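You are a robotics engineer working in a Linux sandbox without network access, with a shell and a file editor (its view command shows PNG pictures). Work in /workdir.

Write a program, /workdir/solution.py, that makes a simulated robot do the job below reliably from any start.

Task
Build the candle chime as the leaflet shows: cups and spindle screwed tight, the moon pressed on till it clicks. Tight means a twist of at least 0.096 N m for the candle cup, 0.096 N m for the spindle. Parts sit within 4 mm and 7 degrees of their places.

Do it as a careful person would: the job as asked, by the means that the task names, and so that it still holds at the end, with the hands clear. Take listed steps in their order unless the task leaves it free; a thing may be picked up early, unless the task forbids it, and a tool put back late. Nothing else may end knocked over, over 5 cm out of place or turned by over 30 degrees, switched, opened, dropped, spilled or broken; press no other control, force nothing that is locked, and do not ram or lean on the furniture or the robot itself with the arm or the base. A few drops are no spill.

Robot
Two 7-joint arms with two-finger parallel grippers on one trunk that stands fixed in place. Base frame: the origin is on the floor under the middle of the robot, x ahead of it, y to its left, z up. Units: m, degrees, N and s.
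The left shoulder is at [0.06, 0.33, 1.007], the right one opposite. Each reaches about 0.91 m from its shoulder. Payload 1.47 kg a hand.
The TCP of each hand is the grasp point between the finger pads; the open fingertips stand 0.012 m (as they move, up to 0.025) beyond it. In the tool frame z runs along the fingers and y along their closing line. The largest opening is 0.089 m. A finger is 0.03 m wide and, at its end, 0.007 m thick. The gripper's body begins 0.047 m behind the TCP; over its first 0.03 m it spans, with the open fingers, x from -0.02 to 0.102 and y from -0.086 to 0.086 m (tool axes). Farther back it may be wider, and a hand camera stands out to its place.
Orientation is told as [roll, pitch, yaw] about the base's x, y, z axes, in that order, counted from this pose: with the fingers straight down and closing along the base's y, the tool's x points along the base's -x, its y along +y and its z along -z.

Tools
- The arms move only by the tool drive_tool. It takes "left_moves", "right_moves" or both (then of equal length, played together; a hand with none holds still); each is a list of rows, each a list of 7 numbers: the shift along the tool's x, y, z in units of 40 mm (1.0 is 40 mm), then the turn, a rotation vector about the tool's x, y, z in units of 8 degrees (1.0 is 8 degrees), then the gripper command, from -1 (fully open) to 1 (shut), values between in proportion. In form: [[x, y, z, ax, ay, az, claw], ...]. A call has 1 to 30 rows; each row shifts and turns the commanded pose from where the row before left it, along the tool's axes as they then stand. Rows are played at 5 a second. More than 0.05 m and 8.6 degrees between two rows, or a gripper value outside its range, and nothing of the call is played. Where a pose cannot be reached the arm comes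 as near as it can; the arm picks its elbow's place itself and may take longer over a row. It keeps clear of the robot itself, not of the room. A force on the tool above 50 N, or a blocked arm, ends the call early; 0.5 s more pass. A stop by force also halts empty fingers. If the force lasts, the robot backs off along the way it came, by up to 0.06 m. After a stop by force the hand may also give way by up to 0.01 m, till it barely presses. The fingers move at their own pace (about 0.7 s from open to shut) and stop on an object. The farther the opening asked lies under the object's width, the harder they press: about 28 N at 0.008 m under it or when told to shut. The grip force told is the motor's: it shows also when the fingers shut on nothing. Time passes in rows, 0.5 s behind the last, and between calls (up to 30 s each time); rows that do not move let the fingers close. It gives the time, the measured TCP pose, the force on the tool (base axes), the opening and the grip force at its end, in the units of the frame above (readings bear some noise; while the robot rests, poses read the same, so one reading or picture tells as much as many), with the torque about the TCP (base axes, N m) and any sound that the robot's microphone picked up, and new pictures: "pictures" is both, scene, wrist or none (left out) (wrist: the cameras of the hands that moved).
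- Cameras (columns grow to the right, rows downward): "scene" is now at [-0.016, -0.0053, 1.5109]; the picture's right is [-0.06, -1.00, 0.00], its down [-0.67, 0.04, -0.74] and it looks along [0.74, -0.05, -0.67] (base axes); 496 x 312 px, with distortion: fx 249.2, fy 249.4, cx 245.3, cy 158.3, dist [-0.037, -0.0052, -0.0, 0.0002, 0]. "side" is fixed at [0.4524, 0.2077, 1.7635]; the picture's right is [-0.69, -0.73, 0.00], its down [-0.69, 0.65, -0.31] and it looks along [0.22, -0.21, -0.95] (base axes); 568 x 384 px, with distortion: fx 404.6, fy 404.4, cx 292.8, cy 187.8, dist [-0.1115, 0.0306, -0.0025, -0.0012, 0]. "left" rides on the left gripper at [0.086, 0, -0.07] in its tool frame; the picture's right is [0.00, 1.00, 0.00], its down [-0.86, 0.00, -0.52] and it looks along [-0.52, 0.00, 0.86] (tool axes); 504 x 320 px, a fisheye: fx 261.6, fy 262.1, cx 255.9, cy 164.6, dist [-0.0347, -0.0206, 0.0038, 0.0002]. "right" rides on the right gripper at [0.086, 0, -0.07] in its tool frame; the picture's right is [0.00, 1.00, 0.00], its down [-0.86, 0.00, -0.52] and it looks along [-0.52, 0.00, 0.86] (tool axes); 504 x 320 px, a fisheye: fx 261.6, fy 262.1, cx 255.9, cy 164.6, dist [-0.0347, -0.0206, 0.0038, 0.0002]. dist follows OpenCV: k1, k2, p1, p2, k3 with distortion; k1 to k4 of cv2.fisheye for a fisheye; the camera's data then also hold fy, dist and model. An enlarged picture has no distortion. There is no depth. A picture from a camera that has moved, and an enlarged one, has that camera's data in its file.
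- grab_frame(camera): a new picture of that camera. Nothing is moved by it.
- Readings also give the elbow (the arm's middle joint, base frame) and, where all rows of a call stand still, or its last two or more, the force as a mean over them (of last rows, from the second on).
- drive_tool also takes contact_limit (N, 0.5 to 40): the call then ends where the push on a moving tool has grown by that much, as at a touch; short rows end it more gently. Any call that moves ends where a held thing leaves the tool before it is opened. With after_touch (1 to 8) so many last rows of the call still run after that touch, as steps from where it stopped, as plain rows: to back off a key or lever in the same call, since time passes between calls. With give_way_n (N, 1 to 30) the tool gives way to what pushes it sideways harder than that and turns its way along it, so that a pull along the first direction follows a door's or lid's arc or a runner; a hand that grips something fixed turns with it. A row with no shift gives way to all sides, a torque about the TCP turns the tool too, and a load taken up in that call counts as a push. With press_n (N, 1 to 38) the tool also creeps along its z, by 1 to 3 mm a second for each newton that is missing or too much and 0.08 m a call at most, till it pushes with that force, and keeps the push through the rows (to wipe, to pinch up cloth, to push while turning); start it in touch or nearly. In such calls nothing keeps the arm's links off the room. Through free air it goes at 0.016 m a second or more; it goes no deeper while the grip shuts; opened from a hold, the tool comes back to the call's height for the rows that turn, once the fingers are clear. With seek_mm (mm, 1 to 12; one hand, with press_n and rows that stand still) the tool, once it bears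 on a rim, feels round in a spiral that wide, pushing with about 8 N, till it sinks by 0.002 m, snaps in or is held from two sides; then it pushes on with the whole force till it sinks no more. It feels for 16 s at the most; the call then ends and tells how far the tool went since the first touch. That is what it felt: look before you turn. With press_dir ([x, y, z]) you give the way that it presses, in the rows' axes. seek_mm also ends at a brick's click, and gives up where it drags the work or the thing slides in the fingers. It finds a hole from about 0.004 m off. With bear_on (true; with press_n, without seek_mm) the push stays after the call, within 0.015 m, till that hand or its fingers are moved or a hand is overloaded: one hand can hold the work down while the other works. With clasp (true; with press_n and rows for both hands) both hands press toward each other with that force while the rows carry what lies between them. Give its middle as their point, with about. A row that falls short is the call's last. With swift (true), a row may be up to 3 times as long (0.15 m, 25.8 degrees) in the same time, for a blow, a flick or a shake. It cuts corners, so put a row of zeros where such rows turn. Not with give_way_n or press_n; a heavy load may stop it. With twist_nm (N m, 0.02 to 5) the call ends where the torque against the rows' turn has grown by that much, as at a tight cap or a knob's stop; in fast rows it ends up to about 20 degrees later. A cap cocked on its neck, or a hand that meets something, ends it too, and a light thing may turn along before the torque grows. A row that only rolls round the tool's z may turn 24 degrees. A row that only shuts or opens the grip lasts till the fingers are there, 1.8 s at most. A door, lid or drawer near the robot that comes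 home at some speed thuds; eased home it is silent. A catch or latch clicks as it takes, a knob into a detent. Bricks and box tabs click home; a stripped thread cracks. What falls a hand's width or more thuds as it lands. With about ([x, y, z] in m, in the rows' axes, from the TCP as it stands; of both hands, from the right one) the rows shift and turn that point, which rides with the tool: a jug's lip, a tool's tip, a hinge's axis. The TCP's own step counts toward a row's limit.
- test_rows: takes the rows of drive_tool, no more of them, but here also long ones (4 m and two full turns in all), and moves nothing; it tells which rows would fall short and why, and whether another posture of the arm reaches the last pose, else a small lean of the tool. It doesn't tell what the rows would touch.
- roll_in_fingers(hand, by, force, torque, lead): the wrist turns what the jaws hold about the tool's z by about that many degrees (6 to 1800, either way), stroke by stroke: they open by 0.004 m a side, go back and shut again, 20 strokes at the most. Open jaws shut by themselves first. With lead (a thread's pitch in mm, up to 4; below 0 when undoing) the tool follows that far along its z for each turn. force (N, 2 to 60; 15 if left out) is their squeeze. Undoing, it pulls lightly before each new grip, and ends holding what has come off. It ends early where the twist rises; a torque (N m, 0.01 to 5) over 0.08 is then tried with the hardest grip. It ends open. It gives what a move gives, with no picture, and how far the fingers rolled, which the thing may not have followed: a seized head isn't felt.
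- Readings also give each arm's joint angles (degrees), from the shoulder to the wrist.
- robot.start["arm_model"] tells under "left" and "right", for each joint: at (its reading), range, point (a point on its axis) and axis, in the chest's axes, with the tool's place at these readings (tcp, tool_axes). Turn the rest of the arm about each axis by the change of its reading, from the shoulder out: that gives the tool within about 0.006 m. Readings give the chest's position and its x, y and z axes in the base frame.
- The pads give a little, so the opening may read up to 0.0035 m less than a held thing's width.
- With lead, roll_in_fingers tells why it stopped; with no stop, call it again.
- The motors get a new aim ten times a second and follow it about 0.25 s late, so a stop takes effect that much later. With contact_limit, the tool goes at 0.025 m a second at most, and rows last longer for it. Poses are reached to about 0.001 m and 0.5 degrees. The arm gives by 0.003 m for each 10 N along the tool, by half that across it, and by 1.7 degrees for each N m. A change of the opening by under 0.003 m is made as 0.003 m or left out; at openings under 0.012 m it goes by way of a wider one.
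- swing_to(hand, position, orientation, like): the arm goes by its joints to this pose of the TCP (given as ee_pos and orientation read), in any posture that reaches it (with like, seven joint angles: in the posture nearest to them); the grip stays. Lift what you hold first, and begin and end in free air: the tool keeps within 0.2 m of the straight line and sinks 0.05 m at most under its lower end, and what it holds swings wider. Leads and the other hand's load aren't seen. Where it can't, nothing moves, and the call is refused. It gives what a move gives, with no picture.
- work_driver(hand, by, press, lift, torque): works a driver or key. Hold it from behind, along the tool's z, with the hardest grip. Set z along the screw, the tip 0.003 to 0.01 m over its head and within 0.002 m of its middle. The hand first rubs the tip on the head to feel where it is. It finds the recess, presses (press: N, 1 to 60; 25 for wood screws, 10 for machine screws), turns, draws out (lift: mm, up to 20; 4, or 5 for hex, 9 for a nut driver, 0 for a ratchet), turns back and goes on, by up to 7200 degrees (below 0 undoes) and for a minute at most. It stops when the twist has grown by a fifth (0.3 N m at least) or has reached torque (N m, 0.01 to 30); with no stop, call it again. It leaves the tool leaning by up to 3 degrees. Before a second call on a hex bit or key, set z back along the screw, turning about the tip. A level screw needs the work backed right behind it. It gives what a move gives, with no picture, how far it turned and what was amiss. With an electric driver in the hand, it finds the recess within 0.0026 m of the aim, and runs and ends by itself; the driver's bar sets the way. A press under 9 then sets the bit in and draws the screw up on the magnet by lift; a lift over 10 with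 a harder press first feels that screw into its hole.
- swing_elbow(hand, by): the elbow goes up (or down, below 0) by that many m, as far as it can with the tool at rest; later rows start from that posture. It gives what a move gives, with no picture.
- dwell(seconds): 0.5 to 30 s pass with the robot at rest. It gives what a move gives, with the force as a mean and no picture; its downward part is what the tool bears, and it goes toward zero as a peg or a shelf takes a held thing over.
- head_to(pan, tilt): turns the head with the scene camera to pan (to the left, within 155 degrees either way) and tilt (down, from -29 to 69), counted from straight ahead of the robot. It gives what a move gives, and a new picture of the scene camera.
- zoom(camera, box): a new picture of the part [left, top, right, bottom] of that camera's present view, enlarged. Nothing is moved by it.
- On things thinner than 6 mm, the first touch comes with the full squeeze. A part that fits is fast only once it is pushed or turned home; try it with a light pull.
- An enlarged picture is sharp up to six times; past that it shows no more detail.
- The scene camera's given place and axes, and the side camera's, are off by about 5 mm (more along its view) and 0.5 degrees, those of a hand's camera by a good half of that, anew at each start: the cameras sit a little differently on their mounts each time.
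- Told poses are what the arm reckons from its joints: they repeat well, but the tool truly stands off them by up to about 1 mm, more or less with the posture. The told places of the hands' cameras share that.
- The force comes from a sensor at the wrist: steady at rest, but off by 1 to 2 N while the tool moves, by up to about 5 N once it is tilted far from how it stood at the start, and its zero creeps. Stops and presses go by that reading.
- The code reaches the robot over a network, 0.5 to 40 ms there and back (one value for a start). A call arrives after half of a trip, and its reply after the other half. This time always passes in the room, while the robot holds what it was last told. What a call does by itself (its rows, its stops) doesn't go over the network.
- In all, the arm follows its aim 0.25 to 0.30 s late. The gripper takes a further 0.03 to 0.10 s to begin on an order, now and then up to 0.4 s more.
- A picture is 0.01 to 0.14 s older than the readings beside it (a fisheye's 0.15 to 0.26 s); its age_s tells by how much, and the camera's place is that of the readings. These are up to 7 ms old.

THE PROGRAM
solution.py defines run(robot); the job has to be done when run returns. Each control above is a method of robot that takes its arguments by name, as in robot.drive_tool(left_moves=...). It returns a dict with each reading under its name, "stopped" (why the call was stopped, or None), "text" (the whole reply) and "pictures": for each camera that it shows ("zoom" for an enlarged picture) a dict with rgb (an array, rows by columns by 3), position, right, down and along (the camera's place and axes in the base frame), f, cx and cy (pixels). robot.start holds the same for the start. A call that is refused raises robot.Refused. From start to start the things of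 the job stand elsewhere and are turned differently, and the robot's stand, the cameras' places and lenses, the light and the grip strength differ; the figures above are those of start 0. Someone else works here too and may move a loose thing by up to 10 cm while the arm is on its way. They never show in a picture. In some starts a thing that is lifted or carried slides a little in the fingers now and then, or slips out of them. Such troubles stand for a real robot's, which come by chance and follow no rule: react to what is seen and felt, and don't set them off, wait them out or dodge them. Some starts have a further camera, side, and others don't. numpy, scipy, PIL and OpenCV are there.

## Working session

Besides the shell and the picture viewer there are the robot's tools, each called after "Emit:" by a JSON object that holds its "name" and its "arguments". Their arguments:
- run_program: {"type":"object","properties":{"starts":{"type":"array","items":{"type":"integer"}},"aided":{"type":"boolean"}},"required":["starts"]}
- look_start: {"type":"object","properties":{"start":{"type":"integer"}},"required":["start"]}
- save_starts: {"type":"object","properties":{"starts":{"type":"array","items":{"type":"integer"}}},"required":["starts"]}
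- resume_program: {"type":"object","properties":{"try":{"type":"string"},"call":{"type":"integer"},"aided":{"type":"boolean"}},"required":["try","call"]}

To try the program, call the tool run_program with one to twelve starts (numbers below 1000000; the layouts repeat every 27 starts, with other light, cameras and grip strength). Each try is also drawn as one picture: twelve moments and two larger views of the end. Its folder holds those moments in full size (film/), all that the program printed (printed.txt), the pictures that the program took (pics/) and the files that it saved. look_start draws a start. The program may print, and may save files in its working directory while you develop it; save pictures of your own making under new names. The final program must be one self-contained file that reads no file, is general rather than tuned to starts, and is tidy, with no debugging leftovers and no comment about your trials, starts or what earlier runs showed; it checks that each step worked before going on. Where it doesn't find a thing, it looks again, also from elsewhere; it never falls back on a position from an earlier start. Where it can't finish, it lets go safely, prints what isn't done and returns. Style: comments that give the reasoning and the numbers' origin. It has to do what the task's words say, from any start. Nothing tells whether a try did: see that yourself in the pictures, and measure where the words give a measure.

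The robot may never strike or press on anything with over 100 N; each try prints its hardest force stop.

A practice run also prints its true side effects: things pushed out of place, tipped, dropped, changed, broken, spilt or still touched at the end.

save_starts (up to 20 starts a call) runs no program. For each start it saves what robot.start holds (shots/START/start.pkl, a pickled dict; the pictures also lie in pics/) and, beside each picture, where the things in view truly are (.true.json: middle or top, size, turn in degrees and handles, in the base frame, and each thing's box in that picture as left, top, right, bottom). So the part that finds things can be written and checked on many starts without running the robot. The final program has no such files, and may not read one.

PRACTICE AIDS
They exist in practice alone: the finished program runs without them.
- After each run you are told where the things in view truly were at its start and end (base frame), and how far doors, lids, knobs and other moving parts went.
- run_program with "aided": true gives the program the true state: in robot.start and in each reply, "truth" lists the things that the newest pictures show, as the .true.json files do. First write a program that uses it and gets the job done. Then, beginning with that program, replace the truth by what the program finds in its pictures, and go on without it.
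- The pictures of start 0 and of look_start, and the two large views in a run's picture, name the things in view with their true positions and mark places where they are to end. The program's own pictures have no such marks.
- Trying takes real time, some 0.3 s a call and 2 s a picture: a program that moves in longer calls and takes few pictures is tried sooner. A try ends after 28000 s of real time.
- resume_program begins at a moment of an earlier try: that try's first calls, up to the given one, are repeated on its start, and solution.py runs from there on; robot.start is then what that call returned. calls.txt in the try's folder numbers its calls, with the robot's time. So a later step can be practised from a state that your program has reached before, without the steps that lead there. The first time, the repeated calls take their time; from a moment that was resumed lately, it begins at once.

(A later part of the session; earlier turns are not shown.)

```bash
cd /workdir && sed -n 1,380p src/g_job.py
```

```text
# ----------------------------------------------------------------------- job

TRIES = 5               # of each step
ALLOWED_SHIFT, ALLOWED_TURN = 4 * MM, 7     # the task's bounds on a part's place
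GIVE = 0.15 * MM        # how far the arm gives sideways for each newton
TIGHT = 0.16            # N m: the 0.096 that is asked, and three times the torque reading's noise
CONFIRMED = 0.8         # of that, when read again as a mean: still twice its noise over the 0.096
SNUG = 0.09             # N m: well over the noise, and what the fingers can still give on a thin shaft
PITCH = 1 * MM
WITHIN_REACH = -145     # a heading of the carrier with an arm toward the robot; as on the leaflet, one eye is too far
PRESSES = (12, 18, 24, 32)      # N: a push fit takes from 6 to 30


class Seat(Thing):
    """A part as it sits on its parent; the place is given in the parent's frame (mm)."""

    def __init__(self, kind, parent, x=0, y=0, z=0, turned_by=0):
        self.parent, self.place, self.tried = parent, move(x * MM, y * MM, z * MM) @ turn(z=turned_by), False
        super().__init__(kind, [*parent.links, Link(self.place)])

    @property
    def home(self):
        return self.parent.pose @ self.place

    @property
    def height(self):
        """How far it is short of home."""
        return (inverse(self.home) @ self.pose)[2, 3]

    @property
    def spun(self):
        return bearing((inverse(self.home) @ self.pose)[:3, 0])

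    def set(self, height, spun=0):
        self.links[-1].nominal, self.links[-1].correction = self.place @ move(z=height) @ turn(z=spun), np.zeros(6)


class Job(World):

    # ---- looking

    def picture(self, arm, thing, margin=0.01):
        return self.shoot(arm, around(thing.middle, thing.mesh.radius + margin))

    def pictures(self, arms, points):
        """A close picture from each arm, and from the last a wide one: close ones hardly show the base's turn."""
        views = [self.shoot(arm, points) for arm in arms]
        wide = np.concatenate([points, around(self.base.middle, (PLATE[0], PLATE[0], 0))])
        return [*views, self.shoot(arms[-1], wide, views[-1].links[0])]

    def pictures_of(self, arms, thing, margin=0.01):
        return self.pictures(arms, around(thing.middle, thing.mesh.radius + margin))

    def face(self, arm, thing, down=35):
        """Brings the arm's camera close to the thing, looking from so many degrees off straight down."""
        def wish(T, eye):
            sight = eye - thing.middle
            return ((angle(sight, UP) - down) / 15) ** 2 + 15 * abs(length(sight) - 2.2 * thing.mesh.radius)

        space = self.space([thing.middle], arm)
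        self.travel(arm, self.viewpoint(arm, thing.middle, space, wish, near=thing.mesh.radius + 3 * MM))

    def besides(self, *things):
        return [other for other in self.things if other not in things]

    def stack(self, top):
        """A built part, all that it stands on, and what stands on it."""
        return [self.base, *(seat for seat in self.built if seat.links[-1] in top.links or seat.parent is top)]

    def recognise(self, thing, views):
        """From afar, a part can be mistaken for itself lying another way: tries all ways again on close pictures."""
        def weight(each):
            return evidence([each], views, others) * plausible(each)

        others, spots = self.besides(thing), self.spots(0.003)
        spots = spots[length((spots - thing.middle)[:, :2]) < 0.025]
        pinpoint(thing, views, others)
        rivals = [rival for way in rests(thing.kind) for rival in matches(thing.kind, [way], views, spots, others)]
        rival = max(rivals, key=weight, default=thing)
        note(self.robot, 'recognise', thing.kind.name, round(weight(thing)), thing.pose[:3, 2], round(weight(rival)), rival.pose[:3, 2])
        # A true fit weighs 50 to 200.
        if weight(rival) > 1.2 * max(weight(thing), 20):
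            thing.links = rival.links
        self.refind(thing, views)

    def refind(self, thing, views):
        """Corrects a loose thing's pose by close pictures."""
        share = pinpoint(thing, views, self.besides(thing))
        note(self.robot, 'refind', thing.kind.name, round(share, 2), thing.middle / MM, 'tilt', round(angle(thing.pose[:3, 2], UP), 1), 'yaw', round(bearing(thing.pose[:3, 0])), views=views, things=[thing])
        if share < SEEN:
            self.loose.remove(thing)
            self.refuted.append(thing)
            raise Trouble(f"the {thing.kind.name} is no longer where it was seen")

    def find_load(self, arm, views):
        """Finds how the part truly sits between the fingers, and gives the leeways of that."""
        load = arm.load
        load.links[0] = next(view for view in views if arm.camera.mount in view.links).links[0]
        free_to_spin = bool(load.kind.period) and not arm.plan.grip.flat and not arm.plan.grip.at

        def slips(mm, degrees):
            """The pads hold it in their middle and along their plane; it can slide and turn in that plane."""
            return {load.links[1]: leeway((mm, 0.3, mm), (1, degrees, 1)),
                    load.links[2]: leeway(0, (0, 0, 4 * free_to_spin))}

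        # It most likely sits as it was taken, or as last seen. A wider search counts only if it fits clearly better,
        # since the end of a part is easily matched to the rim of the seat behind it.
        best, most, last_seen, spun = None, -1, load.links[1].correction, load.links[2].pose
        for start, mm, degrees in ((np.zeros(6), 0, 0), (last_seen, 0, 0), (last_seen, 3, 8), (last_seen, 15, 30)):
            load.links[1].correction, leeways = start, slips(max(mm, 3), max(degrees, 8))
            load.links[2].nominal, load.links[2].correction = spun, np.zeros(6)
            width = 1.5 * scan(load, views, leeways, self.things) if mm else 5
            share = adjust([load], views, leeways, width, self.things)[0][0]
            if free_to_spin and (best is None or share < 0.5):
                scan_spin(load, views, min(45, load.kind.period / 2), self.things)
                share = adjust([load], views, leeways, 5, self.things)[0][0]
            if share > most + 0.04:
                best, most = (leeways, [(link.nominal, link.correction) for link in leeways]), share
            if mm and most > 0.5:
                break
        leeways, states = best
        for link, state in zip(leeways, states):
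            link.nominal, link.correction = state
        return leeways

    def measure(self, top, views, holder=None):
        """Corrects the poses of a built part and its stack, and of the holder's load, by close pictures.

        The first view's hand counts as standing where it is told, so that the result is good for that hand's moves.
        Gives, for each part of the stack, the share of its outline that is seen.
        """
        stack, held = self.stack(top) if top else [], [holder.load] if holder else []
        leeways = {seat.links[-1]: leeway((side, side, 0.5), (tilt, tilt, spun))
                   for seat in stack[1:] for side, tilt, spun in [seat.kind.play]}
        leeways[self.base.links[0]] = leeway((2, 2, 0.5), (0.1, 0.1, 1))
        leeways.update({view.links[0]: 1.5 * POSE_ERROR for view in views if view.links[0] is not views[0].links[0]})
        leeways.update(self.find_load(holder, views) if holder else {})

        def fitted():
            shares, counts = np.transpose(adjust(stack + held, views, leeways, 8, self.besides(*stack)))
            return shares, counts, np.average(shares[:len(stack)], weights=counts[:len(stack)] + 1e-9) if stack else 1

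        shares, counts, share = fitted()
        # The lightest touch sets the carrier, a striker or the wheel spinning.
        spun = [seat for seat, seen, count in zip(stack, shares, counts)
                if seat.kind.spins_freely and seen < 0.55 and count > 100]
        for seat in spun:
            seat.links[-1].correction = np.zeros(6)     # a fit at the wrong spin has left it askew
            scan_spin(seat, views, seat.kind.period / 2, self.besides(seat))
        if spun:
            shares, counts, share = fitted()
        note(None, searched := share < 0.5, quiet=1)
        if share < 0.5:
            # The base may have been pushed, and the column may lean by its 2.3 degrees of play.
            ranges = {self.base.links[0]: leeway((3, 3, 0)),
                      **{seat.links[-1]: leeway(0, (2.5, 2.5, 0)) for seat in stack if seat.kind is COLUMN}}
            scan(stack[counts[:len(stack)].argmax()], views, ranges, self.besides(*stack))
            shares, counts, share = fitted()
        self.base.links[0].accept()
        note(self.robot, 'measure', 'SEARCHED' * int(searched), 'SPUN' * len(spun), {t.kind.name[:4]: (round(float(s), 2), int(n)) for t, s, n in zip(stack + held, shares, counts) if n}, 'base', self.base.pose[:3, 3] / MM, round(bearing(self.base.pose[:3, 0]), 1), *[('lean', (t.pose[:2, 2] / DEG).round(1)) for t in stack if t.kind is COLUMN], *[('held', (l.links[1].correction / leeway(1, 1)).round(1), round(float(bearing((l.links[1].nominal @ l.links[2].pose @ holder.plan.hold)[:3, 0])), 1)) for l in held], 'obs', [(v.links[0].correction[:3] / MM).round(1) for v in views[1:2]], views=views, things=stack + held)
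        if share < SEEN:
            raise Trouble(f"the {top.kind.name} is no longer where it was seen")
        if held and shares[-1] < SEEN:
            raise Trouble(f"the {held[0].kind.name} is not seen between the fingers")
        return dict(zip(stack, shares))

    def occupant(self, seat, views):
        """The part that the pictures show in the seat, home or part of the way; None if an empty seat fits better."""
        # From afar, the occupant may have been taken for a loose part.
        doubles = [thing for thing in self.loose
                   if thing.kind is seat.kind and length(thing.middle - seat.middle) < (seat.kind.depth + 10) * MM]
        self.loose = [thing for thing in self.loose if thing not in doubles]
        self.measure(seat.parent, views)
        views = views[:-1]      # the wide one adds nothing here
        stack = [thing for thing in self.stack(seat.parent) if thing is not seat]
        best, most = None, evidence(stack, views, self.besides(seat, *stack))
        note(None, empty := most, quiet=1)
        for height in (seat.height, *np.arange(0, seat.kind.depth + 4, 6) * MM):
            thing = Thing(seat.kind, [Link(seat.pose @ move(z=height - seat.height))])
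            share = pinpoint(thing, views, self.besides(seat))
            weight = evidence([*stack, thing], views, self.besides(seat, *stack))
            if weight > most:
                best, most = thing, weight
                note(None, kept := share, quiet=1)
                if share > 0.6:
                    break
        self.loose += [] if best else doubles
        note(None, off := inverse(seat.home) @ (best or seat).pose, quiet=1)
        note(self.robot, 'check', seat.kind.name, best and round(kept, 2), 'evidence', round(most - empty), off[:3, 3] / MM, rotvec(off) / DEG, views=views, things=[best or seat])
        return best

    @staticmethod
    def sits(thing, seat, short):
        """Whether the thing is in the seat or at most so many mm short of it, to 3/4 of the task's bounds."""
        if thing is None:
            return False
        off = inverse(seat.home) @ thing.pose
        x, y, z = (apply(off, thing.mesh.middle[None] * UP)[0] - thing.mesh.middle * UP) / MM
        return np.hypot(x, y) < 3 and -3 < z < short + 2 and angle(off[:3, 2], UP) < 5

    def inspect(self, seat):
        """The seat's occupant, seen from two new places."""
        for arm in self.arms:
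            self.face(arm, seat, RANDOM.uniform(45, 75))
        return self.occupant(seat, self.pictures_of(self.arms, seat, 0.03))

    def check(self, arm, seat, short):
        """The seat's occupant, seen from where the hands are; if it doesn't seem to sit there, from new places."""
        thing = self.occupant(seat, self.pictures_of((arm, self.other(arm)), seat, 0.015))
        return thing if self.sits(thing, seat, short) else self.inspect(seat)

    # ---- gripping

    def plan(self, thing, path_of, grips=None, arms=None, rival=None):
        ends = path_of(np.full((1, 3), 0.5))[0][0, [0, -1]]
        space = self.space(apply(ends, thing.mesh.middle[None])[:, 0], without=[thing])
        plan = best_plan(arms or self.arms, thing, grips or thing.kind.grips, path_of, space, rival)
        note(self.robot, 'plan', thing.kind.name, plan=plan)
        return plan

    def plans_for(self, thing, seat):
        """One plan that takes the thing to the seat; else two, with a meeting in the air between them; else none."""
        seating = [grip for grip in thing.kind.grips if grip.seats]
        direct = self.plan(thing, carrying(thing, seat), seating)
        if direct and direct.cost < 4.5:
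            return [direct]
        for grip, arm in itertools.product(thing.kind.grips, self.nearest_first(thing)):
            giver = self.plan(thing, lifting(thing), [grip], [arm])
            taker = giver and self.plan(thing, lowering(seat), seating, [self.other(arm)], rival_of(giver))
            if taker and (direct is None or max(giver.cost, taker.cost) + 2 < direct.cost):
                middle = self.tray.pose[:3, 3]
                place = meeting([giver, taker], thing.kind, middle, self.space([middle + 0.2 * UP], without=[thing]))
                if place is not None:
                    giver.path, taker.path = np.r_[giver.path, place[None]], np.r_[place[None], taker.path]
                    return [giver, taker]
        return [direct] if direct else []

    def nearest_first(self, thing):
        return sorted(self.arms, key=lambda arm: length(thing.middle - arm.shoulder))

    def make_way(self, arm, tools, opening):
        """Sends the other hand home if it is near where this one is to go."""
        other = self.other(arm)
        space = Space(None, filling(other.bodies(other.aim, other.width)), tools[:1, :3, 3])
        if space.clearance(arm, tools, opening).min() < 0.04:
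            self.go_home(other)

    def stand_off(self, plan, thing):
        """Goes to where the open fingers point at the thing."""
        if not self.other(plan.arm).load:
            self.make_way(plan.arm, plan.tools, plan.opening)
        plan.arm.set_fingers(plan.opening)
        self.travel(plan.arm, thing.pose @ plan.hold @ move(z=-STAND_OFF))

    def pick(self, thing, seat):
        """Picks the thing up for the seat, and gives the plans; none if there is no grip for that."""
        views = []
        if not thing.sunk:
            arm = self.nearest_first(thing)[0]
            self.face(arm, thing)
            views.append(self.picture(arm, thing, 0.025))
            self.recognise(thing, views)
        for _ in range(3):
            plans = self.plans_for(thing, seat)
            if not plans:
                return plans
            plan, arm = plans[0], plans[0].arm
            self.stand_off(plan, thing)
            views.insert(0, self.picture(arm, thing))
            self.refind(thing, views)
            if length(thing.skin - apply(plan.path[0], thing.mesh.skin)).max() < 3 * MM:
                break
        # Should the grip fail, it is not known where the thing is.
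        self.loose.remove(thing)
        arm.reach(plan, thing)
        gripped = apply(thing.pose, plan.centre[None])
        if gripped[0, 2] - self.ground(gripped)[0] < 9 * MM and abs(thing.pose[2, 2]) < 0.5:
            # A slim part lies so low that, with the planned gap to the ground, the fingertips may ride up over it.
            arm.touch_down(5 * MM, 0.8 * MM)
            plan.hold = inverse(thing.pose) @ arm.aim
        arm.squeeze()
        arm.carry(thing.kind)
        arm.slide(pose(plan.path[2, :3, 3] - plan.path[0, :3, 3]) @ arm.aim, 6 * MM)
        return plans

    def hand_over(self, giver, taker):
        """Passes the part from one hand to the other."""
        load = giver.arm.load
        self.make_way(giver.arm, giver.tools, giver.opening)
        self.travel(giver.arm, giver.path[-1] @ giver.hold)
        load.links[0] = Link(giver.arm.told)
        for _ in range(2):
            self.stand_off(taker, load)
            self.measure(None, [self.picture(plan.arm, load) for plan in (taker, giver)], giver.arm)
        taker.arm.reach(taker, load)
        taker.arm.squeeze()
        giver.arm.withdraw()
        taker.arm.carry(load.kind)

    def nudge(self, thing):
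        """Pushes a loose part along the ground, away from what keeps the hands off it."""
        space = self.space([thing.middle], without=[thing])
        pushes = [(*plan_nudge(arm, thing, space), arm) for arm in self.arms]
        cost, start, end, arm = min(pushes, key=lambda push: push[0])
        note(self.robot, 'nudge', arm.name, round(cost, 1), start[:3, 3] / MM, end[:3, 3] / MM, start[:3, 2])
        if thing.sunk or cost >= FORBIDDEN:
            raise Trouble(f"no hand can get at the {thing.kind.name}")
        over = start @ move(z=-STAND_OFF)
        self.make_way(arm, np.array([start, end, over]), 0)
        arm.set_fingers(0)
        self.travel(arm, over, rest=0)
        self.loose.remove(thing)
        self.surveyed = False
        # The ground is felt for, since a thin part gives the fingertips only a millimetre or two to push on.
        arm.slide(start, 5 * MM, contact_limit=5)
        arm.touch_down(HOVER, 1.5 * MM)
        if arm.told[2, 3] < start[2, 3] - HOVER / 5:
            arm.slide(move(z=arm.aim[2, 3] - end[2, 3]) @ end, 4 * MM, contact_limit=6)
        arm.slide(arm.aim @ move(z=-STAND_OFF), 10 * MM)

    def fetch(self, seat):
        """Gets a part for the seat into a hand that can bring it there, and gives that hand's plan."""
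        for _ in range(3):
            self.survey()
            # Out of a row the nearest comes first: the far seats are served first, and they need the most lean.
            things = sorted((thing for thing in self.loose if thing.kind is seat.kind),
                            key=lambda thing: thing.middle[0] if thing.sunk else length(thing.middle - seat.middle))
            if not things:
                raise Trouble(f"no {seat.kind.name} is to be seen")
            for thing in things:
                plans = self.pick(thing, seat)
                if len(plans) == 2:
                    self.hand_over(*plans)
                if plans:
                    return plans[-1]
            self.nudge(things[0])
        raise Trouble(f"no hand can get at a {seat.kind.name}")

    def set_down(self, arm):
        """Lays the load on a free place of the mat, as nearly in a way that it rests as the hand allows."""
        kind, hold, opening = arm.load.kind, inverse(arm.in_hand), arm.plan.opening
        ways = np.array([T for T, _ in rests(kind)][bool(kind.holder):])
        skin = kind.mesh.skin[::len(kind.mesh.skin) // 200]
        self.go_home(self.other(arm))
        space = self.space([self.tray.pose[:3, 3]], arm)

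        def part(rows):
            x, y, fall, roll, pitch, yaw, spun, way = rows.T
            spun = spun - wrap(spun, kind.period) if kind.period else spun
            T = turn(roll, pitch, yaw) @ ways[np.minimum(way, len(ways) - 1).astype(int)] @ turn(z=spun)
            return self.tray.pose @ move(x, y, fall - apply(T, skin)[..., 2].min(1)) @ T

        def cost(rows, _):
            T, awry = part(rows), np.sqrt(rows[:, 2] / (3 * MM) + length(rows[:, 3:5]) / 5) + np.floor(rows[:, 7]) / 2
            room = space.room(apply(T, skin[::7])).min(1)
            return awry + shortfall(room, 5 * MM, 35 * MM, 3) + ease(arm, T @ hold, opening, space, 5 * MM)

        x, y = TRAY_HALF - 0.07     # room to roll
        rows, value = search(cost, (-x, -y, 0, -90, -90, -180, -180, 0), (x, y, 0.05, 90, 90, 180, 180, len(ways)),
                             seeds=RANDOM.uniform(-1, 1, (1500, 8)) * (x, y, 0, 0, 0, 180, 180, 0), rounds=14)
        note(self.robot, 'set_down', round(value, 1), rows)
        if value >= FORBIDDEN:
            raise Trouble(f"there is no place to lay down the {kind.name}")
        goal = part(rows[None])[0] @ hold
        self.travel(arm, move(z=2 * HOVER) @ goal, rest=0)
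        arm.slide(move(z=-4 * MM) @ goal, 2 * MM, contact_limit=3)
        arm.withdraw()

    def free_hands(self):
        for arm in sorted(self.arms, key=lambda arm: bool(arm.load)):
            if arm.load:
                self.set_down(arm)
            elif arm.plan:
                arm.withdraw()

    # ---- joining

    def watch(self, plan, target, earlier):
```

```bash
cd /workdir && sed -n 380,720p src/g_job.py
```

```text
    def watch(self, plan, target, earlier):
        """Puts the other hand's camera where it sees the target from the side, and gives that line of sight.

        It looks across the working camera's line, across the plane in which the part can slip, and not as earlier.
        """
        arm, other = plan.arm, self.other(plan.arm)
        tools = plan.tools[[-5, -3, -1]]    # over the seat, in it, and drawn back
        working = unit((tools[0] @ arm.camera.pose)[:3, 3] - target)

        def wish(T, eye):
            sight = unit(eye - target)
            return (2 * dot(sight, working) ** 2 + 2 * (1 - abs(dot(sight, tools[0, :3, 1]))) ** 2
                    + ((angle(sight, UP) - 62) / 18) ** 2 + 12 * length(eye - target)
                    + sum(np.maximum(3 - angle(sight, each) / 12, 0) for each in earlier))

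        space = self.space([target], other, extra=[filling(arm.bodies(T, plan.opening)[:2]) for T in tools])
        self.travel(other, self.viewpoint(other, target, space, wish, near=0.022), rest=SETTLE * bool(earlier))
        return (other.aim @ other.camera.pose)[:3, 3] - target

    def insert(self, plan, seat):
        """Brings the held part over its seat, lines it up by both cameras, lowers it and lets go."""
        arm, kind = plan.arm, seat.kind
        end = inverse(seat.home) @ plan.path[-1]
        spun, last, mouth = bearing(end[:3, 0]), end[2, 3], kind.depth * MM
        joint = (seat.home @ move(z=mouth))[:3, 3]

        def tool(height):
            return seat.home @ turn(z=spun) @ move(z=height) @ inverse(arm.in_hand)

        def height():
            return (inverse(seat.home) @ arm.told @ arm.in_hand)[2, 3]

        def measure():
            points = np.concatenate([around(joint, 0.03), apply(arm.told @ arm.in_hand, kind.mesh.skin[::10])])
            self.measure(seat.parent, self.pictures((arm, self.other(arm)), points), arm)
            # The hand makes up for a slip by standing otherwise than planned, and there may be no room for that.
            tools = np.array([tool(mouth), tool(last), tool(last) @ move(z=-STAND_OFF)])
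            gap = self.space([joint]).clearance(arm, tools, plan.opening, laden=False).min()
            if gap < -2 * MM or arm.strain(tools).max() > 1.2:
                raise Trouble(f"the {kind.name} has slipped too far in the fingers")

        def lower():
            """Slowly where it meets its seat and where it gets home, since a stop comes 0.3 s late."""
            free, aside, stalls = arm.feel(joint)[0], np.zeros(3), 0
            bottom = last - 1.5 * MM * (last < (kind.short + 0.5) * MM)
            for goal, step in ((max(mouth - 5 * MM, bottom), MM), (last + 4 * MM, 3 * MM), (bottom, MM)):
                while height() > goal + MM and not arm.slide(pose(aside) @ tool(goal), step, contact_limit=3):
                    if height() < last + 1.5 * MM:
                        return True
                    # A chamfer pushes it toward the middle; the arm follows by as much as it has given.
                    force = arm.feel(joint)[0] - free
                    note(self.robot, 'stall', round(height() / MM, 1), force)
                    aside, stalls = aside + force * GIVE * (1, 1, 0), stalls + 1
                    if stalls > 4:
                        return False
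            return True

        seat.tried, sights = True, []
        seat.set(kind.short * MM, spun * (kind.period == 360))
        for _ in range(3):
            sights.append(self.watch(plan, joint + 5 * MM * UP, sights))
            self.travel(arm, tool(mouth + HOVER))
            measure()
            arm.slide(tool(mouth + 3 * MM), 4 * MM, rest=SETTLE)
            measure()
            if lower():
                note(self.robot, 'seated', round(height() / MM, 1), round(last / MM, 1))
                return arm.withdraw()
            arm.slide(move(z=mouth + HOVER - height()) @ arm.aim, 3 * MM, rest=SETTLE)
        raise Trouble(f"the {kind.name} does not go into its seat")

    def fit(self, seat):
        """Fetches a part and puts it into the seat. After a slip it may have fallen in, wholly or in part."""
        kind = seat.kind
        thing = self.inspect(seat) if seat.tried else None
        if not self.sits(thing, seat, kind.short):
            if thing:
                thing.sunk = kind.depth
                self.loose.append(thing)
            plan = self.fetch(seat)
            self.insert(plan, seat)
            thing = self.check(plan.arm, seat, kind.short)
            if not self.sits(thing, seat, kind.short):
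                raise Trouble(f"the {kind.name} is not seen in its seat")
        if kind.spins_freely:
            seat.set(seat.height, wrap(bearing((inverse(seat.home) @ thing.pose)[:3, 0]), kind.period))
        self.built.append(seat)

    def grasp(self, seat, degrees, grips=None):
        """Puts a hand's fingers round a built part to turn it that way; gives the hand and how far it can turn."""
        plan = self.plan(seat, twisting(seat, degrees), grips)
        if plan is None:
            raise Trouble(f"no hand can turn the {seat.kind.name}")
        self.stand_off(plan, seat)
        self.measure(seat, self.pictures_of([plan.arm], seat))
        plan.arm.reach(plan, seat)
        return plan.arm, bearing((inverse(plan.path[0]) @ plan.path[-1])[:3, 0])

    def screw(self, seat):
        """Screws the part down by its widest grip; a long thread first by whichever grip allows the longest strokes."""
        kind = seat.kind
        if seat.height > 4 * PITCH:
            self.strokes(seat, kind.grips, SNUG)[0].withdraw()
        arm, tight = self.strokes(seat, kind.grips[:1], TIGHT)
        if tight and seat.parent is not self.base:
            # The twist has taken the column to the end of its play of about 7 degrees: back to the middle.
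            arm.squeeze([seat.pose @ turn(z=4) @ inverse(seat.pose) @ arm.aim], rest=1)
        arm.withdraw()
        thing = self.check(arm, seat, 0)
        if not (tight and self.sits(thing, seat, 0)):
            seat.set((inverse(seat.home) @ (thing or seat).pose)[2, 3])
            raise Trouble(f"the {kind.name} is not screwed home")

    def strokes(self, seat, grips, enough):
        """Turns the part clockwise in strokes till the twist is enough; gives the hand and whether it got so."""
        arm, sweep = self.grasp(seat, -1000, grips)
        sweep, hold, axis = abs(sweep), arm.plan.hold, seat.pose[:3, 3]

        def turned():
            return -bearing((inverse(seat.pose) @ arm.aim @ inverse(hold))[:3, 0])

        def arc(end):
            """From where the tool is to that angle. It follows the thread, and presses on it by up to 1 N."""
            angles = np.linspace(turned(), end, int(abs(end - turned()) / ROW[1]) + 2)[1:]
            return seat.pose @ turn(z=-angles) @ move(z=-(PITCH / 360 + 0.3 * MM / sweep) * angles) @ hold

        def twist(readings):
            return np.mean([arm.feel(axis)[1][2] for _ in range(readings)])

        def meets(free):
            """One stroke. Where a twist stops it, it goes on in small steps, each felt at rest, till that is enough."""
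            arm.aim, twists = arm.told, []
            arm.squeeze(arc(sweep), twist_nm=SNUG)
            for _ in range(int(sweep)):
                if turned() > sweep - 2:
                    break
                twists.append(arm.feel(axis, arc(turned() + 2.5))[1][2] - free)
                note(self.robot, 'twist', round(turned()), round(twists[-1], 3))
                if twists[-1] > enough:
                    return True
                if len(twists) >= 3 and max(twists[-3:]) < SNUG / 2:
                    arm.play(arc(sweep), twist_nm=SNUG)
                    twists = []
            return False

        free, left = twist(2), 360 * (seat.height / PITCH + 1.5)
        while left > 0:
            met = meets(free)
            if met:
                # The sensor's zero wanders with the posture, so the twist is read again, against the open hand.
                held = twist(3)
                arm.set_fingers(arm.plan.opening)
                held -= twist(3)
                note(self.robot, 'confirm', round(held, 3))
                if held > CONFIRMED * enough:
                    seat.set(0)
                    return arm, True
            note(self.robot, 'stroke', round(turned()), 'z', round((inverse(seat.home) @ arm.told @ inverse(hold))[2, 3] / MM, 1))
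            left -= max(turned(), 30)
            seat.links[-1].nominal = seat.links[-1].nominal @ move(z=-np.clip(seat.height, 0, PITCH * turned() / 360))
            arm.set_fingers(arm.plan.opening, arc(0))
            free = twist(2) if met else free
        return arm, False

    def align(self, seat, heading, share=0.7):
        """Turns a part that spins freely to a heading, to that share of the task's bounds; tells if it had to.

        Headings count on the base, but a striker's on the carrier that it goes round with.
        """
        reach = max([MM, *(length(each.place[:2, 3]) for each in self.built if each.parent is seat)])
        allowed = share * min(ALLOWED_TURN, ALLOWED_SHIFT / reach / DEG)
        period = 360 if seat.kind is CARRIER else seat.kind.period      # its arms differ by how their strikers point
        frame, arms = seat.parent if seat.kind is STRIKER else self.base, self.nearest_first(seat)
        for touches in range(6):
            # A flat part hardly shows its turn to a camera that faces it, so two look.
            for arm in arms:
                self.face(arm, seat)
            if self.measure(seat, self.pictures_of(arms, seat))[seat] < CLEARLY_SEEN:
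                raise Trouble(f"the {seat.kind.name} is not seen clearly")
            degrees = wrap(heading - bearing((inverse(frame.pose) @ seat.pose)[:3, 0]), period)
            note(self.robot, 'align', seat.kind.name, round(degrees, 1))
            # Once touched it is turned nearer, lest the next look's noise call for another touch.
            if abs(degrees) <= allowed * (0.7 if touches else 1):
                return touches > 0
            if frame is not self.base and not self.plan(seat, twisting(seat, degrees)):
                self.align(frame, WITHIN_REACH, 2)
            arm, sweep = self.grasp(seat, degrees)
            angles = np.linspace(0, sweep, int(abs(sweep) / 2.5) + 2)[1:]   # slowly, or the strikers swing and spin
            arm.squeeze(seat.pose @ turn(z=angles) @ arm.plan.hold, rest=2)
            seat.set(seat.height, bearing((inverse(seat.home) @ arm.told @ inverse(arm.plan.hold))[:3, 0]))
            arm.withdraw()
        raise Trouble(f"the {seat.kind.name} does not turn into place")

    def arrange(self, carrier, heading):
        """Aligns strikers and carrier. A touch of one may turn another, so it ends with a round that needs none."""
        for _ in range(4):
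            touched = [self.align(seat, 0, 0.6) for seat in self.built if seat.parent is carrier]
            if not self.align(carrier, heading) and not any(touched):
                return
        raise Trouble("the strikers keep turning")

    def press(self, seat):
        """Presses the moon down till it clicks, with the side of the shut fingers, which is flat and held level."""
        space = self.space([seat.middle], without=[seat])
        top = np.ptp(seat.mesh.skin[:, 2])

        def tool(headings, height):
            """The fingers' side lies 15 mm under the TCP; it bears 8 mm beyond it, in the middle of the pads."""
            place = (seat.home @ move(z=top + height))[:3, 3] + 15 * MM * UP
            return pose(place) @ tool_axes(headings, 90) @ move(z=-8 * MM)

        # Across the crescent, lest its edge get between the fingers.
        headings = np.arange(-120, 120, 3.0)
        along = 4 * np.cos((headings - bearing(seat.pose[:3, 0])) * DEG) ** 8
        costs = np.array([ease(arm, tool(headings, 0), 0, space, 10 * MM) + along for arm in self.arms])
        if costs.min() >= FORBIDDEN:
            raise Trouble(f"no hand can press the {seat.kind.name}")
        arm, heading = self.arms[costs.min(1).argmin()], headings[costs.min(0).argmin()]
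        # The shut fingers would hide it, so it is measured beforehand.
        self.face(arm, seat, 60)
        self.measure(seat, self.pictures_of([arm], seat, 0.03))
        over = tool(heading, seat.height + HOVER)
        self.make_way(arm, np.array([over, over @ move(z=-STAND_OFF)]), 0)
        arm.set_fingers(0)
        self.travel(arm, over, rest=0)
        arm.heard, clicked = "", False
        if not arm.slide(tool(heading, -3 * MM), 2 * MM, contact_limit=3):
            for force in PRESSES:
                arm.play(rest=12, press_n=force, press_dir=[-1, 0, 0])
                note(self.robot, 'press', force, arm.told[:3, 3] / MM, arm.read('force'), arm.heard)
                clicked = "snap" in arm.heard or "click" in arm.heard
                if clicked:
                    break
        # Straight up and well clear, since a drag on the moon would leave the column leaning.
        arm.aim = arm.told
        arm.slide(move(z=2 * HOVER) @ arm.aim, 3 * MM, rest=1)
        if not clicked:
            raise Trouble(f"the {seat.kind.name} does not click")
        seat.set(0, seat.spun)

    def straighten(self, top, column):
        """Stands the column upright by the topmost part: once pushed to the end of its play, it stays leaning."""
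        whole = Thing(None, self.base.links, Mesh(box(10, 10, 0, 280)))
        for _ in range(3):
            for arm in self.arms:
                self.face(arm, whole, 60)
            self.measure(top, [self.picture(arm, whole) for arm in self.arms])
            off = (self.base.pose - top.pose)[:3, 3] * (1, 1, 0)
            note(self.robot, 'straighten', off / MM)
            if length(off) < 0.75 * ALLOWED_SHIFT:
                return
            arm, _ = self.grasp(top, 1)
            arm.squeeze(line(arm.aim, pose((self.base.pose - top.pose)[:3, 3] * (1, 1, 0)) @ arm.aim, MM), rest=2)
            arm.withdraw()
            column.set(0, column.spun)
        raise Trouble("the column stays leaning")

    # ---- the whole

    def prepare(self):
        """Brings both arms into their working posture and calibrates the cameras."""
        for arm in self.arms:
            arm.slide(move(z=max(0, arm.home[2, 3] - arm.aim[2, 3])) @ arm.aim)
            arm.swing_home()
        self.calibrate()

    def steps(self):
        """The leaflet's steps in its order. Heights are those of each seat over its parent's underside."""
        cups = [Seat(CUP, self.base, x, y, 8) for x, y in STUDS]
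        column = Seat(COLUMN, self.base, z=8)
        bar, spindle = Seat(BAR, column, z=119.6, turned_by=90), Seat(SPINDLE, column, z=124.1)
        carrier, vane = Seat(CARRIER, spindle, z=72, turned_by=WITHIN_REACH), Seat(VANE, spindle, z=88)
        moon = Seat(MOON, spindle, z=112.7, turned_by=90)
        strikers = [Seat(STRIKER, carrier, 78 * np.cos(eye * DEG), 78 * np.sin(eye * DEG), -53) for eye in EYES]
        return [*((step, cup) for cup in cups for step in (self.fit, self.screw)),
                (self.fit, column), (self.fit, bar), (self.fit, spindle), (self.screw, spindle),
                *((self.fit, Seat(CANDLE, cup, z=13)) for cup in cups),
                *((self.fit, Seat(BELL, bar, x, z=6.8)) for x in (-52, 52)),
                (self.fit, carrier), (self.align, carrier, WITHIN_REACH, 2),
                *((self.fit, striker) for striker in strikers), (self.arrange, carrier, -90),
                (self.fit, vane), (self.align, vane, 0),
                (self.fit, moon), (self.align, moon, 90), (self.press, moon),
                # Last, a look at all that later steps may have moved.
                (self.arrange, carrier, -90), (self.align, carrier, -90, 0.9), (self.align, vane, 0),
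                (self.straighten, moon, column)]

    def do(self, step, *arguments):
        """Does a step, with free hands and a true picture of the table."""
        self.free_hands()
        self.survey()
        step(*arguments)

    def leave(self):
        """Lays down what is held, and takes both hands clear."""
        self.free_hands()
        for arm in self.arms:
            self.go_home(arm)

    def persist(self, action, *arguments):
        """Tries the action till it works, and tells whether it did."""
        for _ in range(TRIES):
            try:
                action(*arguments)
                return True
            except Exception as trouble:    # also a refused call, or a fit that breaks down: a new look is the remedy
                note(self.robot, 'TROUBLE', trouble)
                print(f"trouble: {trouble}")
                self.surveyed = False
        return False

    def build(self):
        """Goes through the steps, and gives the names of those not done."""
        if not self.persist(self.prepare):
            return ["every step"]
        steps, undone = self.steps(), []
        names = [f"{step.__name__} the {seat.kind.name}" for step, seat, *_ in steps]
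        for number, (step, *arguments) in enumerate(steps):
            if not self.persist(self.do, step, *arguments):
                # The leaflet's order forbids going on without a part; one that only points wrongly is no hindrance.
                if step not in (self.align, self.arrange):
                    return undone + names[number:]
                undone.append(names[number])
        return undone


def run(robot):
    job = Job(robot)
    undone = job.build()
    if not job.persist(job.leave):
        undone.append("take the hands clear")
    print("not done: " + ", ".join(undone) if undone else "the chime is built")
```

```bash
cd /workdir && cat src/d_arm.py
```

```text
# ---------------------------------------------------------------------- arms

WIDEST = 89             # mm: the grippers' largest opening
ROW = (0.04, 8)         # drive_tool's units of shift and turn; also the longest row used here
SETTLE = 3              # rows that stand still before a picture: the arm is 0.3 s late, the picture 0.26 s old
STAND_OFF = 55 * MM     # from here the hand's camera sees a part past the fingertips
UPPER_ARM, FOREARM, WRIST_OFFSET, HAND_LENGTH = 0.2977, 0.3512, 0.076, 0.247    # from robot.start["arm_model"]
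SAG = 15 * MM           # of the elbow under its highest place; swing_elbow itself leaves up to 10
FOREARM_KINK = 12.75    # the forearm's own axis lies this far under the line from elbow to wrist
OPEN_FINGERS = Mesh(*[box(14.7, 3.9, -25.6, 11.8, (-0.5, y)) for y in (-48.5, 48.5)])   # in the tool's frame
CORNERS = grid((0, 1), (0, 1), (0, 1))
CUBE = Mesh(box(0.5, 0.5, 0, 1, (0.5, 0.5))).triangles / MM


def tool_axes(heading, lean):
    """The tool with its x (the camera's side) at this bearing and its fingers leaned that way from straight down."""
    return turn(x=180, y=-lean, z=heading)


def fingertip(opening):
    """How far the fingertips stand beyond the TCP (mm): they swing on links of 55 mm, from 12 when open to 25."""
    return np.sqrt(55 ** 2 - (opening / 2 - 8.8) ** 2) - 30


def hand_boxes(opening):
    """The hand as boxes (low and high corner, in the tool's frame) that count on both sides of y = 0.

    The sizes come from the gripper's description and from pictures that one hand took of the other.
    """
    h, t = opening / 2, fingertip(opening)
    boxes = [(-15, h, t - 11, 15, h + 7.5, t), (-15, h, t - 43, 15, h + 14, t - 11),                    # finger
             (-14, h + 3, t - 72, 14, h + 22, t - 43), (-8, h + 20, t - 72, 8, h + 34, t - 50),         # its root
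             (-8, 35, t - 83 - 0.44 * h, 8, 54 + 0.76 * h, t - 61),                                     # its links
             (-23, -54, -62, 34, 54, -47), (-29, -54, -90, 37, 54, -62), (-38, -54, -165, 40, 54, -90),  # body
             (-58, -20, -122, -30, 20, -81), (-48, -48, -300, 48, 48, -165),                            # plug, wrist
             (73, -15, -104, 115, 15, -62), (38, -6, -128, 80, 6, -95)]                                 # camera
    zero = 0 * vector(h)    # gives every corner the shape of a stack of openings
    return np.stack([np.stack([vector(*b[:3]) + zero, vector(*b[3:]) + zero], -2) for b in boxes], -3) * MM


def solids(bodies):
    """Every box of the bodies, mirror images too, as a pose that also stretches the unit cube to it."""
    stretched = []
    for T, boxes in bodies:
        for low, high in boxes:
            for y in {low[1], -high[1]}:
                stretched.append(T @ pose((low[0], y, low[2]), np.diag(high - low)))
    return np.array(stretched)


def filling(bodies, step=12 * MM):
    """Points that fill the bodies."""
    return np.concatenate([apply(S, grid(*(np.linspace(0, 1, 2 + int(side / step)) for side in length(S[:3, :3].T))))
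                           for S in solids(bodies)])


def gaps(T, boxes, points):
    """For each pose of a body, how far each point lies outside its boxes (below 0 inside), along the freest axis."""
    columns = np.c_[points, np.ones(len(points))].T.astype(np.float32)      # single precision, for speed
    x, y, z = np.moveaxis(inverse(T)[:, :3].astype(np.float32) @ columns, 1, 0)
    y, nearest = np.abs(y), np.inf
    middles, halves = (np.moveaxis(v, (-2, -1), (0, 1))[..., None].astype(np.float32)
                       for v in (boxes.mean(-2), np.ptp(boxes, axis=-2) / 2))
    for m, h in zip(middles, halves):
        outside = np.maximum(np.maximum(abs(x - m[0]) - h[0], abs(y - m[1]) - h[1]), abs(z - m[2]) - h[2])
        nearest = np.minimum(nearest, outside)
    return nearest


class Space:
    """What a hand must keep clear of: the ground, and balls that are smallest near the places of work."""

    def __init__(self, ground, points, places):
        def cells(p):
            far = length(p[:, None] - np.array(places)).min(1)
            return np.select([far < 0.03, far < 0.07, far < 0.15], [2, 4, 8], 16) * MM

        self.ground = ground or (lambda p: np.full(p.shape[:-1], -1.0))
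        # The ground itself needs no balls, except along its steps.
        points = points[points[:, 2] > self.ground(points[:, None] + around(0, 3 * MM)).min(1) + 0.5 * MM]
        self.points = thinned(points, cells(points))
        self.radii, self.tree = (0.6 * cells(self.points)).astype(np.float32), KDTree(self.points)

    def clearance(self, arm, T, opening, laden=True):
        """For each of a stack of tool poses, the least gap of hand, forearm and load to anything; exact up to 40 mm."""
        least, opening = np.full(len(T), np.inf), np.broadcast_to(opening, len(T))
        for i in range(0, len(T), 32):
            rows = slice(i, i + 32)
            for frames, boxes in arm.bodies(T[rows], opening[rows])[:2 + laden]:
                corners = boxes[..., CORNERS, (0, 1, 2)].reshape(boxes.shape[:-3] + (-1, 3))
                corners = apply(frames, np.concatenate([corners, corners * (1, -1, 1)], -2))
                near = ((self.points > corners.min((0, 1)) - 0.05) & (self.points < corners.max((0, 1)) + 0.05)).all(1)
                least[rows] = np.min([least[rows], (corners[..., 2] - self.ground(corners)).min(1),
                                      (gaps(frames, boxes, self.points[near]) - self.radii[near]).min(1, initial=1)], 0)
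        return least

    def room(self, points):
        """The gap from each point to the nearest ball."""
        distance, nearest = self.tree.query(points)
        return distance - self.radii[nearest]

    def blocked(self, eyes, target, near):
        """Per eye, the degrees by which a ball reaches into the cone of sight. Balls near the target don't count."""
        distance = length(self.points - target)
        rays, distance = unit(self.points - target)[distance > near], distance[distance > near]
        off = np.arccos(np.clip(unit(eyes - target) @ rays.T, -1, 1)) / DEG
        return ((12 - off) * (distance < length(eyes - target)[:, None])).max(1, initial=0)


class Arm:
    def __init__(self, robot, name):
        self.robot, self.name, self.reading = robot, name, robot.start
        self.shoulder = np.add(robot.start["arm_model"][name]["point"][1], robot.start["chest position"])
        self.aim, self.opening = self.told, WIDEST      # what the arm was last told to do
        self.camera = Camera(robot, name, self.told)
        self.plan = None                                # set while the fingers are round a part
        self.trail = self.aim[None]                     # the corners of its last way through free air
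        self.load = None                                # the carried thing; its first link is where the tool stands
        self.heard = ""                                 # the sounds during its moves

    def read(self, what):
        return np.array(self.reading[f"{self.name}_{what}"])

    @property
    def told(self):
        return move(*self.read("ee_pos")) @ turn(*self.read("orientation")) @ turn(y=180)

    @property
    def width(self):
        return self.read("width") / MM

    @property
    def holds(self):
        """Whether the fingers read the planned width, less what the pads give: up to 3.5 mm, little on thin things."""
        width = self.plan.grip.width
        return max(width - 4, width / 3) < self.width < width + 2

    @property
    def flipped(self):
        """Whether the upper arm or the wrist is bent backward; then the links are not where they are reckoned to be."""
        upper_arm, wrist = self.read("joint angles")[[1, 5]]
        return upper_arm < -10 or wrist < 0

    @property
    def in_hand(self):
        """The load's pose in the tool's frame."""
        return inverse(self.load.links[0].pose) @ self.load.pose

    @property
    def home(self):
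        """Over the table's near side, too high to hide anything on it from the head's camera."""
        return move(0.59, 1.2 * self.shoulder[1], self.shoulder[2] + 0.04) @ tool_axes(0, 0)

    def links(self, T):
        """Elbow, wrist, the forearm's axis and the wrist offset's direction, with the elbow up as the arm keeps it."""
        z = T[..., :3, 2]
        flange = T[..., :3, 3] - HAND_LENGTH * z
        axis = flange - self.shoulder
        for _ in range(4):
            offset = unit(axis - dot(axis, z)[..., None] * z)
            wrist = flange - WRIST_OFFSET * offset
            span, out = length(wrist - self.shoulder)[..., None], unit(wrist - self.shoulder)
            up = unit(UP - out * out[..., 2:])
            rise = np.arccos(np.clip((UPPER_ARM ** 2 + span ** 2 - FOREARM ** 2) / (2 * UPPER_ARM * span), -1, 1))
            elbow = self.shoulder + UPPER_ARM * (np.cos(rise) * out + np.sin(rise) * up)
            fall = np.arcsin(np.clip(UPPER_ARM * np.sin(rise) / FOREARM, -1, 1)) + FOREARM_KINK * DEG
            axis = np.cos(fall) * out - np.sin(fall) * up
        return elbow, wrist, axis, offset

    def strain(self, T):
        """0 where the arm reaches the pose with ease, 1 at the edge of what it can follow, more beyond.

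        The edges: the arm nearly stretched (0.649 m) or folded, the upper arm nearly upright or the wrist
        nearly straight (there joints spin wildly), the two rolling joints near their stops at 175 degrees,
        and the wrist so near the trunk that the arm dodges it.
        """
        elbow, wrist, axis, offset = self.links(T)
        z, span = T[..., :3, 2], length(wrist - self.shoulder)
        forward = dot(elbow - self.shoulder, unit((wrist - self.shoulder) * (1, 1, 0)))
        bend = angle(axis, z)
        forearm_roll = angle_about(axis, np.cross(UP, wrist - self.shoulder), np.cross(axis, z))
        hand_roll = angle_about(z, offset, T[..., :3, 0])
        ahead = wrist[..., 0] + WRIST_OFFSET * np.minimum(offset[..., 0], 0)
        return np.max([0 * span, (span - 0.585) / 0.04, (0.3 - span) / 0.05, (0.06 - forward) / 0.05,
                       (40 - bend) / 18, (bend - 130) / 20,
                       (abs(forearm_roll) - 125) / 30, (abs(hand_roll) - 140) / 22, (0.25 - ahead) / 0.07], 0)

    def bodies(self, T, opening):
        """Hand, forearm and load as pairs of pose and boxes. The forearm's radius is 45 mm, plus room for its sag."""
        elbow, wrist, *_ = self.links(T)
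        along = unit(elbow - wrist)
        across = unit(np.cross(UP, along))
        bodies = [(T, hand_boxes(opening)),
                  (pose(wrist, np.stack([along, across, np.cross(along, across)], -1)),
                   np.array([[(-0.06, -0.06, -0.06), (FOREARM, 0.06, 0.06)]]))]
        if self.load:
            half = np.ptp(self.load.mesh.skin, axis=0) / 2
            bodies.append((T @ self.in_hand @ pose(self.load.mesh.middle), np.array([[-half, half]])))
        return bodies

    def play(self, poses=(), rest=0, **limits):
        """Drives through the poses, then stands still for some rows. Tells whether it got to the last one."""
        poses = np.array([self.aim, *poses])
        poses = np.concatenate([poses, np.repeat(poses[-1:], rest, 0)])
        poses[:, :3, 3] = poses[:, :3, 3].round(4)      # as the robot does after each row; else small steps get lost
        steps = inverse(poses[:-1]) @ poses[1:]
        claw = np.full(len(steps), 1 - 2 * self.opening / WIDEST)
        rows = np.c_[steps[:, :3, 3] / ROW[0], rotvec(steps) / DEG / ROW[1], claw]
        for i in range(0, len(rows), 30):       # the most that a call takes
            self.reading = self.robot.drive_tool(**{f"{self.name}_moves": rows[i:i + 30].tolist()}, **limits)
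            self.aim = poses[min(i + 30, len(rows))]
            self.heard += str(self.reading.get("heard") or "")
            distance, twist = apart(self.aim, self.told)
            short = self.reading["stopped"] or distance > 4 * MM or twist > 2   # four times the arm's usual miss
            if short:
                self.aim = self.told
            if self.load and not self.holds:
                kind, self.load = self.load.kind, None
                raise Trouble(f"the {kind.name} has left the fingers")
            if short:
                return False
        return True

    def slide(self, goal, step=ROW[0], rest=0, **limits):
        """A straight move; its speed is five steps a second."""
        return self.play(line(self.aim, goal, step), rest, **limits)

    def set_fingers(self, opening, then=(), **limits):
        """Moves the fingers and, once they are there, drives through the poses."""
        self.opening = float(opening)
        return self.play([self.aim, *then], **limits)

    def reach(self, plan, thing):
        """From standing off, puts the open fingers round the thing."""
        self.plan, goal = plan, thing.pose @ plan.hold
        self.slide(goal @ move(z=-0.85 * STAND_OFF))
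        # A touch in the last 3 mm, on the ground or on a shoulder of the part, still leaves a good grip.
        if not self.slide(goal, 4 * MM, contact_limit=5) and apart(self.told, goal)[0] > 3 * MM:
            raise Trouble(f"the fingers are stopped on their way to the {thing.kind.name}")

    def touch_down(self, most, gap):
        """Feels for the ground, so far down at most, and stands over it by the gap."""
        self.slide(move(z=-most) @ self.aim, MM, contact_limit=2)
        self.slide(move(z=gap) @ self.told, rest=1)

    def squeeze(self, then=(), **limits):
        """Shuts the fingers on the part; the full force comes 8 mm under its width."""
        self.set_fingers(max(0, self.plan.grip.width - 9), then, **limits)
        if not self.holds:
            raise Trouble(f"the fingers shut to {self.width:.0f} mm instead of {self.plan.grip.width:.0f}")

    def carry(self, kind):
        """Counts the part as riding with the tool. It can slip about the middle of where the pads bear."""
        pads = pose(apply(inverse(self.plan.hold), self.plan.centre[None])[0])
        self.load = Thing(kind, [Link(self.told), Link(pads), Link(inverse(self.plan.hold @ pads))])

    def withdraw(self):
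        """Opens the fingers and draws them back from the part."""
        opening, self.plan, self.load = self.plan.opening, None, None
        self.set_fingers(opening, line(self.aim, self.aim @ move(z=-STAND_OFF), 10 * MM), rest=SETTLE)

    def feel(self, point, after=()):
        """The force on the tool at rest, and its torque about the point, after driving through some poses."""
        self.play(after, rest=3)
        force = self.read("mean force")
        return force, self.read("torque") + np.cross(self.told[:3, 3] - point, force)

    def swing_home(self):
        """Goes home by the joints, into the posture that the strain is reckoned for. Needs free air on the way."""
        self.reading = self.robot.swing_to(hand=self.name, position=self.home[:3, 3].tolist(), orientation=[0, 0, 180],
                                           like=[-8, 20, 0, 85, 0, 75, -8])
        self.aim = self.told

    def leg(self, poses):
        """Through how many of the poses the arm gets before its elbow sags; at least two, so that it gets on.

        The arm follows its rows by the smallest steps of its joints, and that lets the elbow drift aside and down.
        """
        model, chest = self.robot.start["arm_model"][self.name], self.robot.start["chest position"]
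        points, axes = np.add(model["point"], chest), np.array(model["axis"])
        tool = pose(np.add(model["tcp"], chest), np.transpose(model["tool_axes"]))
        changes = (self.read("joint angles") - model["at"]) * DEG
        for count, goal in enumerate(poses):
            for j, change in enumerate(changes):
                T = pose(points[j], spin(unit(axes[j]) * change)) @ pose(-points[j])
                points[j:], axes[j:], tool = apply(T, points[j:]), axes[j:] @ T[:3, :3].T, T @ tool
            if count >= 2 and self.links(tool)[0][2] - points[3, 2] > SAG + 5 * MM:
                return count
            jacobian = np.c_[np.cross(axes, tool[:3, 3] - points), axes].T
            changes = np.linalg.pinv(jacobian) @ np.r_[goal[:3, 3] - tool[:3, 3], rotvec(goal @ inverse(tool))]
        return len(poses)

    def back_out(self, way):
        """Goes a few poses back along a way that it could not follow. If something stopped it, that needs a look."""
        stopped = self.reading["stopped"]
        distance, twist = apart(way, self.told)
        for T in way[np.argmin(distance / ROW[0] + twist / ROW[1])::-1][1:4]:
            self.slide(T, ROW[0] / 2)
        self.raise_elbow()
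        if stopped:
            raise Trouble(f"the {self.name} hand has met something on its way ({stopped})")

    def raise_elbow(self):
        """Brings a sagging elbow back up, where strain and clearance expect it."""
        rise = self.links(self.aim)[0][2] - self.read("elbow")[2]
        if rise > SAG:
            self.reading = self.robot.swing_elbow(hand=self.name, by=float(rise))
            self.aim = self.told
            self.play(rest=SETTLE)

    def route(self, goal, space, count):
        """The corners of the quickest free way to the goal among so many random poses, by a lazily checked road map."""
        ends, opening = np.array([self.aim, goal]), self.width
        between = line(*ends, 0.005, 1)
        between = between[RANDOM.integers(len(between), size=count)]
        between[1::3, :3, :3] = tool_axes(*RANDOM.uniform((-130, 0), (130, 30), (count // 3, 2)).T)[:, :3, :3]
        between[2::3] = between[2::3] @ turn(*RANDOM.normal(0, 30, (3, count // 3)))
        between = pose(RANDOM.uniform((-0.2, -0.1, -0.02), (0.03, 0.1, 0.16), (count, 3))) @ between
        # The narrow places are at the ends, so more poses lie round them, turned much as they are.
        near = shift(RANDOM.normal((0, 0, -0.03, 0, 0, 0), leeway(45, 6), (count // 2, 6)))
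        near = ends[np.arange(count // 2) % 2] @ near
        aside = [*grid((-0.07, 0, 0.07), (-0.07, 0, 0.07), (0.01,)), *(d * UP for d in (0.03, 0.08, 0.15))]
        nodes = np.concatenate([ends, self.trail, *(pose(step) @ ends for step in aside),
                                *(ends @ move(z=-d) for d in (0.04, 0.1)), between, near])
        at_ends = space.clearance(self, ends, opening), np.maximum(self.strain(ends), 1)

        def penalty(poses):
            """A gap of 20 mm is wanted, since the arm cuts corners; near the ends, only as much as they leave."""
            distance, twist = apart(poses[:, None], ends)
            away = distance + twist * DEG * 0.05
            left = np.maximum(at_ends[0], at_ends[0] * np.exp(-away / 0.04))    # an overlap has to fade quickly
            wanted = np.minimum((left + 0.15 * away).min(1), 20 * MM)
            gap = space.clearance(self, poses, opening)
            bearable = (at_ends[1] - 3 * away).max(1).clip(1) + 0.05
            fatal = (gap < np.minimum(wanted - MM, 3 * MM)) | (self.strain(poses) > bearable)
            # A load stays over the table and low, above all near the edge, so that a slip is a short fall onto the mat.
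            (x, _, z), (end_x, _, end_z), near_side = poses[:, :3, 3].T, ends[:, :3, 3].T, self.home[0, 3]
            risk = np.maximum([min(*end_x, near_side) - x, (z - end_z.max()) / 4,
                               (np.minimum(z - end_z.min() - 0.06, 0.06) + near_side - x) / 4], 0).sum(0)
            return (np.maximum(wanted - gap, 0) / (6 * MM)) ** 2 + bool(self.load) * (risk / 0.02) ** 2 + 1e4 * fatal

        nodes = nodes[(penalty(nodes) < 1e4) | (np.arange(len(nodes)) < 2)]
        distance, twist = apart(nodes[:, None], nodes)
        costs, checked = np.maximum(distance / ROW[0], twist / ROW[1]) + 2, set()      # in rows; two for each corner
        while True:
            totals, previous = dijkstra(costs, indices=1, return_predecessors=True)
            path = [0]
            while path[-1] != 1:
                path.append(previous[path[-1]])
            unchecked = [edge for edge in itertools.pairwise(path) if edge not in checked]
            if totals[0] >= 1e4:
                return None
            if not unchecked:
                return nodes[path[1:]]
            i, j = unchecked[0]
            poses = line(nodes[i], nodes[j], 0.012, 5)
            blocked = penalty(poses[::5]).max() >= 1e4      # a first glance spares most of the work
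            costs[i, j] = costs[j, i] = costs[i, j] + (1e4 if blocked else penalty(poses).sum())
            checked |= {(i, j), (j, i)}
```

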